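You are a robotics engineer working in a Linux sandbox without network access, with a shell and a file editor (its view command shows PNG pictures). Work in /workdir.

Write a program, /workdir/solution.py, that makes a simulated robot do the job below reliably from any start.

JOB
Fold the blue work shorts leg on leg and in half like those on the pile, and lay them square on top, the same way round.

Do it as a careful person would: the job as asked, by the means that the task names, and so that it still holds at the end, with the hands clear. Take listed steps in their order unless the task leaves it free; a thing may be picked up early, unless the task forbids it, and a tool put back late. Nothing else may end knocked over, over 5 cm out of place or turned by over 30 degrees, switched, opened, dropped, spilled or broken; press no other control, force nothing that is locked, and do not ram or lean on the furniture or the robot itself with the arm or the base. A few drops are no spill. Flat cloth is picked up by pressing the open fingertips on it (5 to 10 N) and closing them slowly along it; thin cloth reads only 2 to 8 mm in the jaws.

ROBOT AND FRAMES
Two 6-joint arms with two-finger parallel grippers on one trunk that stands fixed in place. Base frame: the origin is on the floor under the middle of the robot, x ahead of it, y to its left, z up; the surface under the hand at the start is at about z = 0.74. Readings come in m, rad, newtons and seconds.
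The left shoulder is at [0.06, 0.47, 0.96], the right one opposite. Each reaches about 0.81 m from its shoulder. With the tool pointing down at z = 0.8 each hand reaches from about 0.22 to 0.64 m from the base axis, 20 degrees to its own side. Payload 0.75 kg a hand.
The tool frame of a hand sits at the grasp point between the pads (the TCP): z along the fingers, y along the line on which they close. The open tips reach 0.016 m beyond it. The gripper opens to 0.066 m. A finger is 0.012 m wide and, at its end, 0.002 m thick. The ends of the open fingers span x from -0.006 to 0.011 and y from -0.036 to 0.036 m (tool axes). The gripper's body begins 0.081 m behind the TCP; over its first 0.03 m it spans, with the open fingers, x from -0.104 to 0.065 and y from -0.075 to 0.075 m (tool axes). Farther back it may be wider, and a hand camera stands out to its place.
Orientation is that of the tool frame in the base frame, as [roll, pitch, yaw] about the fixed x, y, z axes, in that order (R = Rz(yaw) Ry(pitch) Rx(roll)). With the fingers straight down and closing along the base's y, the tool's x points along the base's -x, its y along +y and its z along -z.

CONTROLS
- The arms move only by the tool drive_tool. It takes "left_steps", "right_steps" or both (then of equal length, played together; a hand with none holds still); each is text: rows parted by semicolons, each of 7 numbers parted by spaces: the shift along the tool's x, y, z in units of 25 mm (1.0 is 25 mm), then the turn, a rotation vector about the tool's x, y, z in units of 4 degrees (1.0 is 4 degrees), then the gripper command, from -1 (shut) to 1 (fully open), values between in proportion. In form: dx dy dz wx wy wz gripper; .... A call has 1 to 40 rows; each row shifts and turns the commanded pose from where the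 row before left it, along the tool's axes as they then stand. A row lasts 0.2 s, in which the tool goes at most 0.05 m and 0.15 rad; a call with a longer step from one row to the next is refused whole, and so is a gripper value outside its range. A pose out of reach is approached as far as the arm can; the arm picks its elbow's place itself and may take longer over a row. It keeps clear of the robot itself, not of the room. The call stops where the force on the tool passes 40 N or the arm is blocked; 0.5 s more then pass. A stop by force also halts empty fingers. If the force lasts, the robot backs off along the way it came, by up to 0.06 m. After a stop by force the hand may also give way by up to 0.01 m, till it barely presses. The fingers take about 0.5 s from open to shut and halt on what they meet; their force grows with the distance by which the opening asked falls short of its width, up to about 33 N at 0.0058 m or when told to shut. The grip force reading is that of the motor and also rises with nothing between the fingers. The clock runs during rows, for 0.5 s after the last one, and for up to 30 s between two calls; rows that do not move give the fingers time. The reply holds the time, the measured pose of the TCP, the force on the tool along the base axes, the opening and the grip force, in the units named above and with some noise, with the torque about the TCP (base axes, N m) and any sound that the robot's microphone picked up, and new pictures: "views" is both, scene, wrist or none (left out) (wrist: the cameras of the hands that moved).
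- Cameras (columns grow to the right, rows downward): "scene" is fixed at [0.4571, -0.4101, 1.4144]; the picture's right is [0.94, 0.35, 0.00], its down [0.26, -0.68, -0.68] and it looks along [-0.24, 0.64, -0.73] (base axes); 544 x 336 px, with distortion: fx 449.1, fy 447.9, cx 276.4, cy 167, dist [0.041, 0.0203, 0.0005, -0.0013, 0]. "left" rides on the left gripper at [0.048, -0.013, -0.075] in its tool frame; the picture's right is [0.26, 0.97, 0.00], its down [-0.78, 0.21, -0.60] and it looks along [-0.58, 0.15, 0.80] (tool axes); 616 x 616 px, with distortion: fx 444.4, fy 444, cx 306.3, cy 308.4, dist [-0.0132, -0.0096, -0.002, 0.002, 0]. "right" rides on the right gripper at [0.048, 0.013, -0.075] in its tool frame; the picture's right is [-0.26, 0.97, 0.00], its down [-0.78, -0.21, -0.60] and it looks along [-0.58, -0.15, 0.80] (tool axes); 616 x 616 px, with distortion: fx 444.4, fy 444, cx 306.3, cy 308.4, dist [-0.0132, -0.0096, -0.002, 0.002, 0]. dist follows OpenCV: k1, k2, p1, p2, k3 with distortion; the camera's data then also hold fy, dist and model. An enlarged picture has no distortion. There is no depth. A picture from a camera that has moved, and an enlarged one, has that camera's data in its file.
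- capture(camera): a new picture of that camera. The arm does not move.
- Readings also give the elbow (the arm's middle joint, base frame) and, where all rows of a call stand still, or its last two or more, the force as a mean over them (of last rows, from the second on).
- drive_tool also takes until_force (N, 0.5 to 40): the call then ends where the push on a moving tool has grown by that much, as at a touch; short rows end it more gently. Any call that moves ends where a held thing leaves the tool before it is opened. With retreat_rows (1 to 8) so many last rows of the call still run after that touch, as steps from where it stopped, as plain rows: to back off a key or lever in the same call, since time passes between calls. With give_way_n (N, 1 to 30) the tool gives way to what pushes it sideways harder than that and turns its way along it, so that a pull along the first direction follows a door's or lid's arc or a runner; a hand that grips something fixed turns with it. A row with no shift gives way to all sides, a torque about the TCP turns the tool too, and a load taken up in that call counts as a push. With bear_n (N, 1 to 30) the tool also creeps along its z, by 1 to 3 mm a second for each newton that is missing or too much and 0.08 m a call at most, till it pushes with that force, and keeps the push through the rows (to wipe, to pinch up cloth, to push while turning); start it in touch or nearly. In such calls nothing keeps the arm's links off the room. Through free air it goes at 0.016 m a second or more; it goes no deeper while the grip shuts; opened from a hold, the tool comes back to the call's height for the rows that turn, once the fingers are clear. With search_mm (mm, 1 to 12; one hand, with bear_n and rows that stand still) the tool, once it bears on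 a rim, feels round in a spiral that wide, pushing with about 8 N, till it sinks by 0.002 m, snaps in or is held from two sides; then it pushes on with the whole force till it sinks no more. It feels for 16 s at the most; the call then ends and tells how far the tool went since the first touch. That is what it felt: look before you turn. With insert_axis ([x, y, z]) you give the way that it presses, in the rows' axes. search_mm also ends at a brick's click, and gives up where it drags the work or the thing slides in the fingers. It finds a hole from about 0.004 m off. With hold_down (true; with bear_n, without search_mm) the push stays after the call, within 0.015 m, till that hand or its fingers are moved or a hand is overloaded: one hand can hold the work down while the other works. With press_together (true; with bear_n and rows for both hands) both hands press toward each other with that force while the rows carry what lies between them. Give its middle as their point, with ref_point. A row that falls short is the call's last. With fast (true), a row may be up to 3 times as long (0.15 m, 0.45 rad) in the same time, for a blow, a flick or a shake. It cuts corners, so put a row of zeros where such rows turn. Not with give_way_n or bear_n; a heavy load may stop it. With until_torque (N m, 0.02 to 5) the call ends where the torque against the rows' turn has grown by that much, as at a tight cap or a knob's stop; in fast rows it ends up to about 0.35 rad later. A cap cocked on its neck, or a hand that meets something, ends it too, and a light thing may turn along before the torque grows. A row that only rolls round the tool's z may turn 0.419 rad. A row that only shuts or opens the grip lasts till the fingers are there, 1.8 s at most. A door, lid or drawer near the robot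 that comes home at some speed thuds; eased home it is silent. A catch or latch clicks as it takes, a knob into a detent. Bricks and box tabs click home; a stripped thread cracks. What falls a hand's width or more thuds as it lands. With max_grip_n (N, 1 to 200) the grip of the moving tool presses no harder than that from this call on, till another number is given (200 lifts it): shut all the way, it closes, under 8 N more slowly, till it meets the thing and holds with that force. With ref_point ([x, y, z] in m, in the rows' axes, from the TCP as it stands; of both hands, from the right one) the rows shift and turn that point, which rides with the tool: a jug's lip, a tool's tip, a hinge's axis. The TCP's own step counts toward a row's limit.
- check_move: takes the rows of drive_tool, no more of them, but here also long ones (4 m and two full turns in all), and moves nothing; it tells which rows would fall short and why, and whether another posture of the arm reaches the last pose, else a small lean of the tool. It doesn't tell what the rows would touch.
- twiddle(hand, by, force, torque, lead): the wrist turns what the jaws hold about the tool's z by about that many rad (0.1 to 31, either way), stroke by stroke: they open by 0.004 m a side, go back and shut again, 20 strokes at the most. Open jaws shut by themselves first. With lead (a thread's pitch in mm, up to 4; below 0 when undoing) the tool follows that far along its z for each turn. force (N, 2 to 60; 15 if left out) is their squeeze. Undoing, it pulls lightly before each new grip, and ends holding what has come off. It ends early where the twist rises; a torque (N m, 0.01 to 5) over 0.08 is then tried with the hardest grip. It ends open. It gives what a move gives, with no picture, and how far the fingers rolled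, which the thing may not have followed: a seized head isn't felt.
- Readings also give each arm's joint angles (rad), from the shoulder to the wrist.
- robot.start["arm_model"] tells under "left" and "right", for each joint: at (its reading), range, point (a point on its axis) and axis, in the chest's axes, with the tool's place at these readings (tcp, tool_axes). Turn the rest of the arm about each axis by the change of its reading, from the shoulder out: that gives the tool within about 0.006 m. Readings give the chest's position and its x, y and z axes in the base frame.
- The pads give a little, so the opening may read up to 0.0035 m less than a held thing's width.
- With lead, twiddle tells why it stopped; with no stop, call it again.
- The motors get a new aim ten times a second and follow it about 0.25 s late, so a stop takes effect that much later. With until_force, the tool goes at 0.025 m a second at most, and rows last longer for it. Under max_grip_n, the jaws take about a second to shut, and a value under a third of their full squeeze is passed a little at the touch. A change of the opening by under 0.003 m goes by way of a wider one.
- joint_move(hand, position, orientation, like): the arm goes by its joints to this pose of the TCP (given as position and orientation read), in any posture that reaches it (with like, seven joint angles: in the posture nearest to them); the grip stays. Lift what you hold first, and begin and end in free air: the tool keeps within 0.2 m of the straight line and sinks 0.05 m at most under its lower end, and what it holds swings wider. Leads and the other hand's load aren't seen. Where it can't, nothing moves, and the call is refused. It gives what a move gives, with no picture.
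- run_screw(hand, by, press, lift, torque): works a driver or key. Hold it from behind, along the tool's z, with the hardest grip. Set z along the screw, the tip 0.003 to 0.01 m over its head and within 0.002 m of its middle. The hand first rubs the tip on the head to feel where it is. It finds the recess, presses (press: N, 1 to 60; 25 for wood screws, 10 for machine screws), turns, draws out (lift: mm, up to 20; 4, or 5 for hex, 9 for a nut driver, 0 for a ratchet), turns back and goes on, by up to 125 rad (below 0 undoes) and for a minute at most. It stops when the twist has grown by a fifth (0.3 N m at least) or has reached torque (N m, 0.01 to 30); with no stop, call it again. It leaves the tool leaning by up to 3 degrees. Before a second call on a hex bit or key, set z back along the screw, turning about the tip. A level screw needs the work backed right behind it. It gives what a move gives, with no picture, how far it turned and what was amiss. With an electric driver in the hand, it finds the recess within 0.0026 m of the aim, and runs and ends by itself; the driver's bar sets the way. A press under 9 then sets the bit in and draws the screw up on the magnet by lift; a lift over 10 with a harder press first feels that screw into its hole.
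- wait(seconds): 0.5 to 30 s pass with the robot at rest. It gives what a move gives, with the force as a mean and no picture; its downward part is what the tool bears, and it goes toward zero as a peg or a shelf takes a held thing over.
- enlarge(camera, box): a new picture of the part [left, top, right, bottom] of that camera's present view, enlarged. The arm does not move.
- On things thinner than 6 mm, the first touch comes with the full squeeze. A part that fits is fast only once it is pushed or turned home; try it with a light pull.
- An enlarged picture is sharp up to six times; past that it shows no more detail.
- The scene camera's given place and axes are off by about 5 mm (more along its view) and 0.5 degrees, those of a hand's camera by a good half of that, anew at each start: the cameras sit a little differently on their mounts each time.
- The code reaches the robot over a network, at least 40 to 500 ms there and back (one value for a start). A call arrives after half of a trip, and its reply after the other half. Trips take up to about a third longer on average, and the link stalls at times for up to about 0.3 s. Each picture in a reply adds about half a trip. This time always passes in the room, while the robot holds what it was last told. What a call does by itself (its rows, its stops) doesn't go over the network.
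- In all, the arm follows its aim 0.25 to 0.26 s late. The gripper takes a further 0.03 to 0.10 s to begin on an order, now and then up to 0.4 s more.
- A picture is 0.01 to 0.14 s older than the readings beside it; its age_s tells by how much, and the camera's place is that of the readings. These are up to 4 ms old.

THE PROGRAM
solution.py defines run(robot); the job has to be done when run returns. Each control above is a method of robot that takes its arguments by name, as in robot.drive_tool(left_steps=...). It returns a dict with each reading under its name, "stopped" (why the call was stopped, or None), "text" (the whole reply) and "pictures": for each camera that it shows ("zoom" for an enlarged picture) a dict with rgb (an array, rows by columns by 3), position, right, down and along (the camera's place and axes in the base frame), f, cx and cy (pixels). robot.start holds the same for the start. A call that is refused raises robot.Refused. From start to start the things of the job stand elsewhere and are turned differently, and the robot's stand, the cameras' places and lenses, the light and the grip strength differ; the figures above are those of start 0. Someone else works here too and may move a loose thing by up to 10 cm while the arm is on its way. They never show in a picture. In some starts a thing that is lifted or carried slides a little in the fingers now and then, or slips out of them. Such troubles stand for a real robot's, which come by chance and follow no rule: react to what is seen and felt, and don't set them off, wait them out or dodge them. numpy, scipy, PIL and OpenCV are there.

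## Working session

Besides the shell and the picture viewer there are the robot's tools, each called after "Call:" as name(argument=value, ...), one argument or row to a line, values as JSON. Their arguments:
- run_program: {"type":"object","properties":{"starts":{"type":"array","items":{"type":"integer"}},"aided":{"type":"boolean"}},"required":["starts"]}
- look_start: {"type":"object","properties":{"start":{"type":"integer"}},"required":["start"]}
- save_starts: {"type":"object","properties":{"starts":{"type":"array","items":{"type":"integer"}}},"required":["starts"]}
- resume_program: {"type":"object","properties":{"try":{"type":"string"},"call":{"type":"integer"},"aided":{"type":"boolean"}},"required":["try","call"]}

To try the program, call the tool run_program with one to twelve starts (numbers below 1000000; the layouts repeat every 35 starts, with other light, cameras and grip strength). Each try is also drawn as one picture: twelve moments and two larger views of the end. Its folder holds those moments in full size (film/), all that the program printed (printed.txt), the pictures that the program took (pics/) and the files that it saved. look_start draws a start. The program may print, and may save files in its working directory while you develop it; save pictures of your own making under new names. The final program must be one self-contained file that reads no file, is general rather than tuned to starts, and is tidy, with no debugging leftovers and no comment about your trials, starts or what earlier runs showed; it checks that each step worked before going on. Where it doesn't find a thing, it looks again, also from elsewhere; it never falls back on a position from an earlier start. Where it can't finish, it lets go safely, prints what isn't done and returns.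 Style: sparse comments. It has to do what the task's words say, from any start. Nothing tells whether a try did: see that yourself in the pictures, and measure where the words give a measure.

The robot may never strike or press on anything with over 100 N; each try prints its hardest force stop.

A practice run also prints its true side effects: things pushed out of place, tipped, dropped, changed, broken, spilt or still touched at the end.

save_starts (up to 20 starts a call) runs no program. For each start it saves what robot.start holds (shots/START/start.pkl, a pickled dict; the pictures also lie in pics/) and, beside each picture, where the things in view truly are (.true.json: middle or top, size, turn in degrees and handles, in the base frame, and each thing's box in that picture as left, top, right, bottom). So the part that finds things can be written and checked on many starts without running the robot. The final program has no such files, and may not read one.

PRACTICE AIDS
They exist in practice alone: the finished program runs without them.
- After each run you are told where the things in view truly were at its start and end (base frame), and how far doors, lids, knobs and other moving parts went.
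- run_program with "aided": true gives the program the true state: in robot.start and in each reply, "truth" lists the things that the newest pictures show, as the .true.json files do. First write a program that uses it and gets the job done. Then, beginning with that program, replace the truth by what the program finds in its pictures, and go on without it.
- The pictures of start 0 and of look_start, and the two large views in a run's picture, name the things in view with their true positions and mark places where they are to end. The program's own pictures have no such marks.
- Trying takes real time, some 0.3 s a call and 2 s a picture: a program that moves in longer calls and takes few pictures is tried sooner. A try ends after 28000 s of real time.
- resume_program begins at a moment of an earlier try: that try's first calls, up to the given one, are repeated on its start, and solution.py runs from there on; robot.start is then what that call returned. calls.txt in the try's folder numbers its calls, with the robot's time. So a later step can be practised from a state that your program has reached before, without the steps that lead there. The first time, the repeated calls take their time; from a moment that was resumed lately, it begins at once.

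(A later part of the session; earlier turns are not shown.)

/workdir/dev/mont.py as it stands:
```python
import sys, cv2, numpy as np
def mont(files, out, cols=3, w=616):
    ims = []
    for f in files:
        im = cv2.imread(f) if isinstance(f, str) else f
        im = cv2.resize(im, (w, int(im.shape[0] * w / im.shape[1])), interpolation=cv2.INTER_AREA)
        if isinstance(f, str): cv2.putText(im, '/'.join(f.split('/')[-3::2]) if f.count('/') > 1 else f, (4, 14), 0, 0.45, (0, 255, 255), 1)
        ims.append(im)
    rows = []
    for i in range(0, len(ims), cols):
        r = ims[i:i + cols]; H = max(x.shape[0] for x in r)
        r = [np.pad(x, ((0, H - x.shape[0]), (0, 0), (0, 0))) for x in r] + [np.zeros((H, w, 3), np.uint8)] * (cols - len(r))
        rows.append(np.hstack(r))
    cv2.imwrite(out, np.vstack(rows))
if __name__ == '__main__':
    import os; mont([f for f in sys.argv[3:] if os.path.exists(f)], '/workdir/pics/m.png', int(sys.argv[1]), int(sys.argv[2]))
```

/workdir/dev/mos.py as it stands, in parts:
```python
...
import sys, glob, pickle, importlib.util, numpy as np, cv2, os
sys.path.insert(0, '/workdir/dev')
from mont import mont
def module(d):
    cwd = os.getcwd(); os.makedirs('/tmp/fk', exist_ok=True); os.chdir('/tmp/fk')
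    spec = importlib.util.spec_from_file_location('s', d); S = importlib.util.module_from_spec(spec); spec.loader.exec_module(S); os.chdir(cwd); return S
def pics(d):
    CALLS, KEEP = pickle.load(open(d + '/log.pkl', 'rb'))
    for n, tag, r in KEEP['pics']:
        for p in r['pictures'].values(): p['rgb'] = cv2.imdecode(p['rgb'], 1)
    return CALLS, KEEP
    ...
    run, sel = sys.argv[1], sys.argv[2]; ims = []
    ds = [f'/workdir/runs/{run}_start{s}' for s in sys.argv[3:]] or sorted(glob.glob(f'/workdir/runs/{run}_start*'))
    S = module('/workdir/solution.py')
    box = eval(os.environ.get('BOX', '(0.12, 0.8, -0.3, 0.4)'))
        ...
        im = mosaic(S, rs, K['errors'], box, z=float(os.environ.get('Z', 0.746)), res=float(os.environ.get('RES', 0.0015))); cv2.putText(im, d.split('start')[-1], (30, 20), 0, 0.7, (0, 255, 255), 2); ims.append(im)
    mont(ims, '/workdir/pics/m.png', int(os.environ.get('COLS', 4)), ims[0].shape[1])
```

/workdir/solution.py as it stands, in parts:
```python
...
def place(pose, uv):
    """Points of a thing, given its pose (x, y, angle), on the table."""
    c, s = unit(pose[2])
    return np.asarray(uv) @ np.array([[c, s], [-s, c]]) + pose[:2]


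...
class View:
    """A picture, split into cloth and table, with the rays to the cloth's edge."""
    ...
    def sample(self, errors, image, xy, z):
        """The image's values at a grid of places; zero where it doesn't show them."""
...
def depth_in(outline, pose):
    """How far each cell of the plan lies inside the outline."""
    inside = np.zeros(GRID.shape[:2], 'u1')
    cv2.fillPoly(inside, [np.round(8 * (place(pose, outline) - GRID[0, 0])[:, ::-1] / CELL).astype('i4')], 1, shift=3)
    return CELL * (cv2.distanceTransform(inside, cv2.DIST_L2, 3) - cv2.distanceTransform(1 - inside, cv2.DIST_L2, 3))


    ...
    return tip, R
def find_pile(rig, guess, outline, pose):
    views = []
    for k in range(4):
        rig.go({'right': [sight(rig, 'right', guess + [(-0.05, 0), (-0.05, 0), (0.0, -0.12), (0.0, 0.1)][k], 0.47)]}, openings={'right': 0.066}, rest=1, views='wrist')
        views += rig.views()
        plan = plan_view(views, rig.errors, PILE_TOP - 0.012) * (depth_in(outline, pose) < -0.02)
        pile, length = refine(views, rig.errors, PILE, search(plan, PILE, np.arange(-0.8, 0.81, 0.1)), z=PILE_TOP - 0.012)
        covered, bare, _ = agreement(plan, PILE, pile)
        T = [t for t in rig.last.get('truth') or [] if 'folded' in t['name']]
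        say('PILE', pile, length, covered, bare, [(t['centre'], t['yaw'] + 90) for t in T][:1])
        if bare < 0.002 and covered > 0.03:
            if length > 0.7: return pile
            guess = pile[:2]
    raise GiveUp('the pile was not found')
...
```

```bash
cd /workdir; cat > dev/hue.py <<'E'
import sys; sys.path.insert(0,'/workdir/dev')
from mos import *
S=module('/workdir/solution.py'); run=sys.argv[1]; ims=[]
for s in sys.argv[2:]:
    C,K=pics(f'/workdir/runs/{run}_start{s}'); P=K['pics']; E=K['errors']; T=K['target']
    pile=np.r_[S.place(T,-K['on']),T[2]]
    fp=[p for p in P if p[1]=='find_pile'][-1][2]; v=S.View('right',fp)
    H=lambda v:np.log(v.rgb[...,2]/v.rgb[...,0]).astype('f4')
    m=(S.depth_in(S.PILE,pile)>0.02)&(v.sample(E,v.label,S.GRID,0.772)>0); hp=v.sample(E,H(v),S.GRID,0.772)[m]
    b,idx=K['looks']['bundle']; v=S.View('right',P[idx[0]][2]); m=(S.depth_in(S.FLAT*0.4+[0.12,-0.15],b)>0.0)&(v.sample(E,v.label,S.GRID,0.75)>0); hc=v.sample(E,H(v),S.GRID,0.75)[m]
    print(s,np.percentile(hp,[5,50,95]),np.percentile(hc,[5,50,95]))
    v=S.View('right',P[-2][2]); h=cv2.GaussianBlur(H(v),(0,0),1.5); mid=(np.median(hp)+np.median(hc))/2
    im=np.clip(128+(h-mid)*600,0,255).astype('u1'); im[v.label<=0]=0; im=cv2.applyColorMap(im,cv2.COLORMAP_JET); cv2.putText(im,s,(5,30),0,1,(255,255,255),2); ims.append(im)
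mont(ims,'/workdir/pics/m.png',6,310)
E
python3 dev/hue.py 017 35 72 109 145 181 219 259 298 337 377 406 446
```

```text
35 [0.717 0.737 0.752] [0.519 0.555 0.581]
72 [0.733 0.754 0.773] [0.552 0.584 0.613]
109 [0.707 0.728 0.746] [0.526 0.565 0.599]
145 [0.664 0.687 0.703] [0.477 0.508 0.528]
181 [0.676 0.696 0.712] [0.49  0.518 0.538]
219 [0.715 0.733 0.75 ] [0.531 0.562 0.591]
259 [0.739 0.76  0.777] [0.563 0.594 0.616]
298 [0.677 0.697 0.713] [0.484 0.517 0.539]
337 [0.716 0.738 0.758] [0.526 0.557 0.578]
377 [0.595 0.615 0.632] [0.395 0.441 0.461]
406 [0.656 0.679 0.697] [0.471 0.506 0.526]
446 [0.645 0.665 0.682] [0.452 0.487 0.524]
```

View /workdir/pics/m.png

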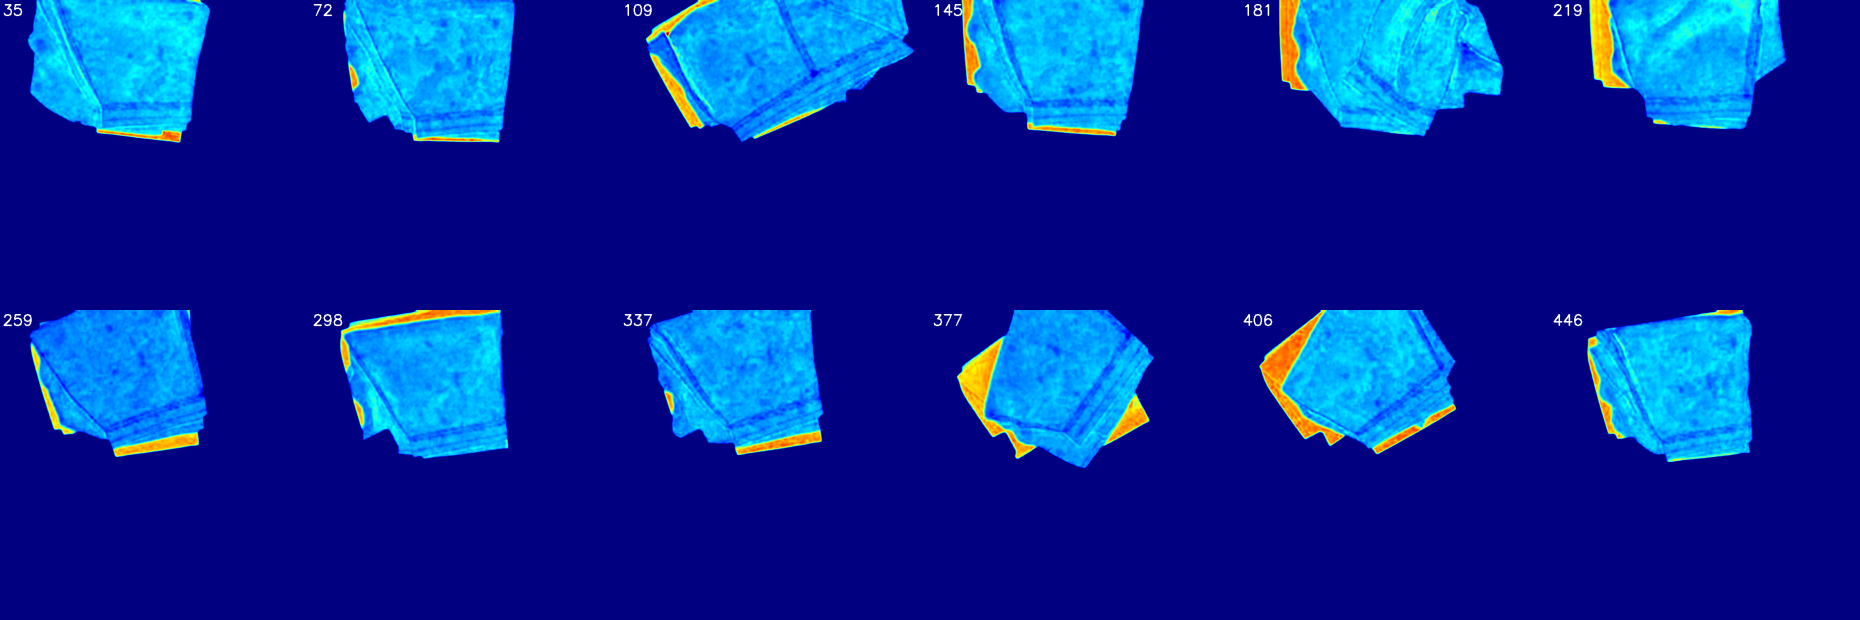

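```bash
cd /workdir; for d in runs/017_start*; do echo -n "${d#*start} "; grep -m1 "^{'" $d/log.txt | sed "s/'back': ((.*0.15), //; s/'stretch': 0.006, //" | tr -d "'" | tr '\n' ' '; grep -A9 '^EDGE' $d/log.txt | grep -E 'closed|lifted' | tr '\n' ' ' | sed 's/right//g'; echo; done; for d in runs/016_start*; do echo -n "${d#*start} "; grep -m1 "^{'" $d/log.txt | sed "s/.*'tow'/tow/" | tr -d "'" | tr '\n' ' '; grep -A12 '^EDGE' $d/log.txt | grep -E 'closed|lifted' | tr '\n' ' ' | sed 's/right//g'; echo; done; cat dev/fakehooks.py; cat start0/pics/000_left.json | head -40
```

```text
109 {ul: 0.135, tilt: 0.8, comb: 6, hem: back, tow: W, u: 0.115, h: 0.082, crease: 0.0, end: 0.035}    closed {'': ([-0.0, 0.0, 3.0], 13.2, 0.0071)}    lifted {'': 0.0053} 
145 {ul: 0.135, tilt: 0.4, comb: 3, hem: back, tow: V, u: 0.115, h: 0.082, crease: 0.0, end: 0.035}    closed {'': ([2.0, 1.0, 4.0], 15.0, 0.0081)}    lifted {'': 0.0055} 
181 {ul: 0.105, tilt: 0.4, comb: 3, hem: spread, tow: W, u: 0.115, h: 0.082, crease: 0.008, end: press}    closed {'': ([-1.0, 1.0, 3.0], 15.0, 0.0088)}    lifted {'': 0.0036} 
219 {ul: 0.135, tilt: 0.4, comb: 6, hem: back, tow: V, u: 0.115, h: 0.082, crease: 0.0, end: press}    closed {'': ([2.0, -2.0, 5.0], 16.3, 0.0081)}    lifted {'': 0.0051} 
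259 {ul: 0.105, tilt: 0.4, comb: 6, hem: spread, tow: W, u: 0.115, h: 0.082, crease: 0.0, end: 0.035}    closed {'': ([0.0, 2.0, 3.0], 10.2, 0.0062)}    lifted {'': 0.004} 
298 {ul: 0.135, tilt: 0.8, comb: 3, hem: back, tow: W, u: 0.115, h: 0.082, crease: 0.008, end: press}    closed {'': ([-1.0, 4.0, 2.0], 15.0, 0.0084)}    lifted {'': 0.0067} 
337 {ul: 0.105, tilt: 0.8, comb: 6, hem: back, tow: W, u: 0.115, h: 0.082, crease: 0.008, end: 0.015}    closed {'': ([-1.0, 3.0, 2.0], 12.9, 0.0088)}    lifted {'': 0.0069} 
35 {ul: 0.105, tilt: 0.4, comb: 3, hem: spread, tow: W, u: 0.115, h: 0.082, crease: 0.008, end: press} 
377 {ul: 0.135, tilt: 0.8, comb: 6, hem: spread, tow: V, u: 0.115, h: 0.082, crease: 0.0, end: 0.015}    closed {'': ([6.0, 1.0, 11.0], 23.9, 0.0076)}    lifted {'': 0.0072} 
406 {ul: 0.105, tilt: 0.4, comb: 6, hem: spread, tow: W, u: 0.115, h: 0.082, crease: 0.0, end: 0.035}    closed {'': ([2.0, 3.0, 5.0], 22.6, 0.008)}    lifted {'': 0.0069} 
446 {ul: 0.135, tilt: 0.8, comb: 3, hem: back, tow: W, u: 0.115, h: 0.082, crease: 0.008, end: press}    closed {'': ([1.0, 4.0, 3.0], 13.5, 0.008)}    lifted {'': 0.0071} 
72 {ul: 0.105, tilt: 0.4, comb: 3, hem: back, tow: V, u: 0.115, h: 0.082, crease: 0.008, end: 0.015}    closed {'': ([4.0, -0.0, 3.0], 15.1, 0.0068)}    lifted {'': 0.0065} 
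10 tow: S, u: 0.135, h: 0.082, crease: 0.012}    closed {'': ([-1.0, 0.0, 0.0], 16.7, 0.0086)}    lifted {'': 0.008} 
11 tow: S, u: 0.135, h: 0.082, crease: 0.012} 
12 tow: W, u: 0.115, h: 0.082, crease: 0.012}    closed {'': ([-1.0, 2.0, 6.0], 17.5, 0.0083)}    lifted {'': 0.0073} 
17 tow: V, u: 0.135, h: 0.082, crease: 0.0} 
19 tow: W, u: 0.115, h: 0.1, crease: 0.0} 
20 tow: W, u: 0.115, h: 0.1, crease: 0.0} 
21 tow: S, u: 0.135, h: 0.1, crease: 0.0} 
24 tow: V, u: 0.115, h: 0.1, crease: 0.012} 
26 tow: V, u: 0.135, h: 0.1, crease: 0.012} 
3 tow: V, u: 0.135, h: 0.1, crease: 0.012}    closed {'': ([5.0, -2.0, 3.0], 13.5, 0.0079)}    lifted {'': 0.0068} 
31 tow: V, u: 0.115, h: 0.082, crease: 0.0} 
7 tow: V, u: 0.115, h: 0.082, crease: 0.0} 
_shift, _fold, _say = S.shift, S.fold, S.say
PP = (S.place(S.KEEP['pile'], S.PILE), 0.76); r.polys.append(PP)
def shift(rig, pose, goal, *a):
    r.polys = [(S.place(goal, S.FLAT), 0.743), PP]; return _shift(rig, pose, goal, *a)
def fold(rig, pose, grip, V):
    r.polys = [(S.place(np.array(V['back'][0]) + [-0.015, -0.025, 0.2], S.FOLDED), 0.743), PP]; return _fold(rig, pose, grip, V)
def say(*a):
    if a[0] == 'LAY AT': r.polys = [(S.place(a[1], S.BUNDLE), 0.752), PP]
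    if a[0] == 'TOW': r.polys = [(S.place(a[6], S.BUNDLE), 0.754), PP]
    _say(*a)
S.shift, S.fold, S.say = shift, fold, say
{"position": [0.2768, 0.1274, 1.1077], "right": [-0.2544, 0.967, 0.012], "down": [0.7793, 0.1977, 0.5946], "along": [0.5727, 0.1606, -0.8039], "f": 444.4, "cx": 306.3, "cy": 308.4, "fy": 444.0, "dist": [-0.0132, -0.0096, -0.002, 0.002, 0], "model": "radial", "age_s": 0.038}
```

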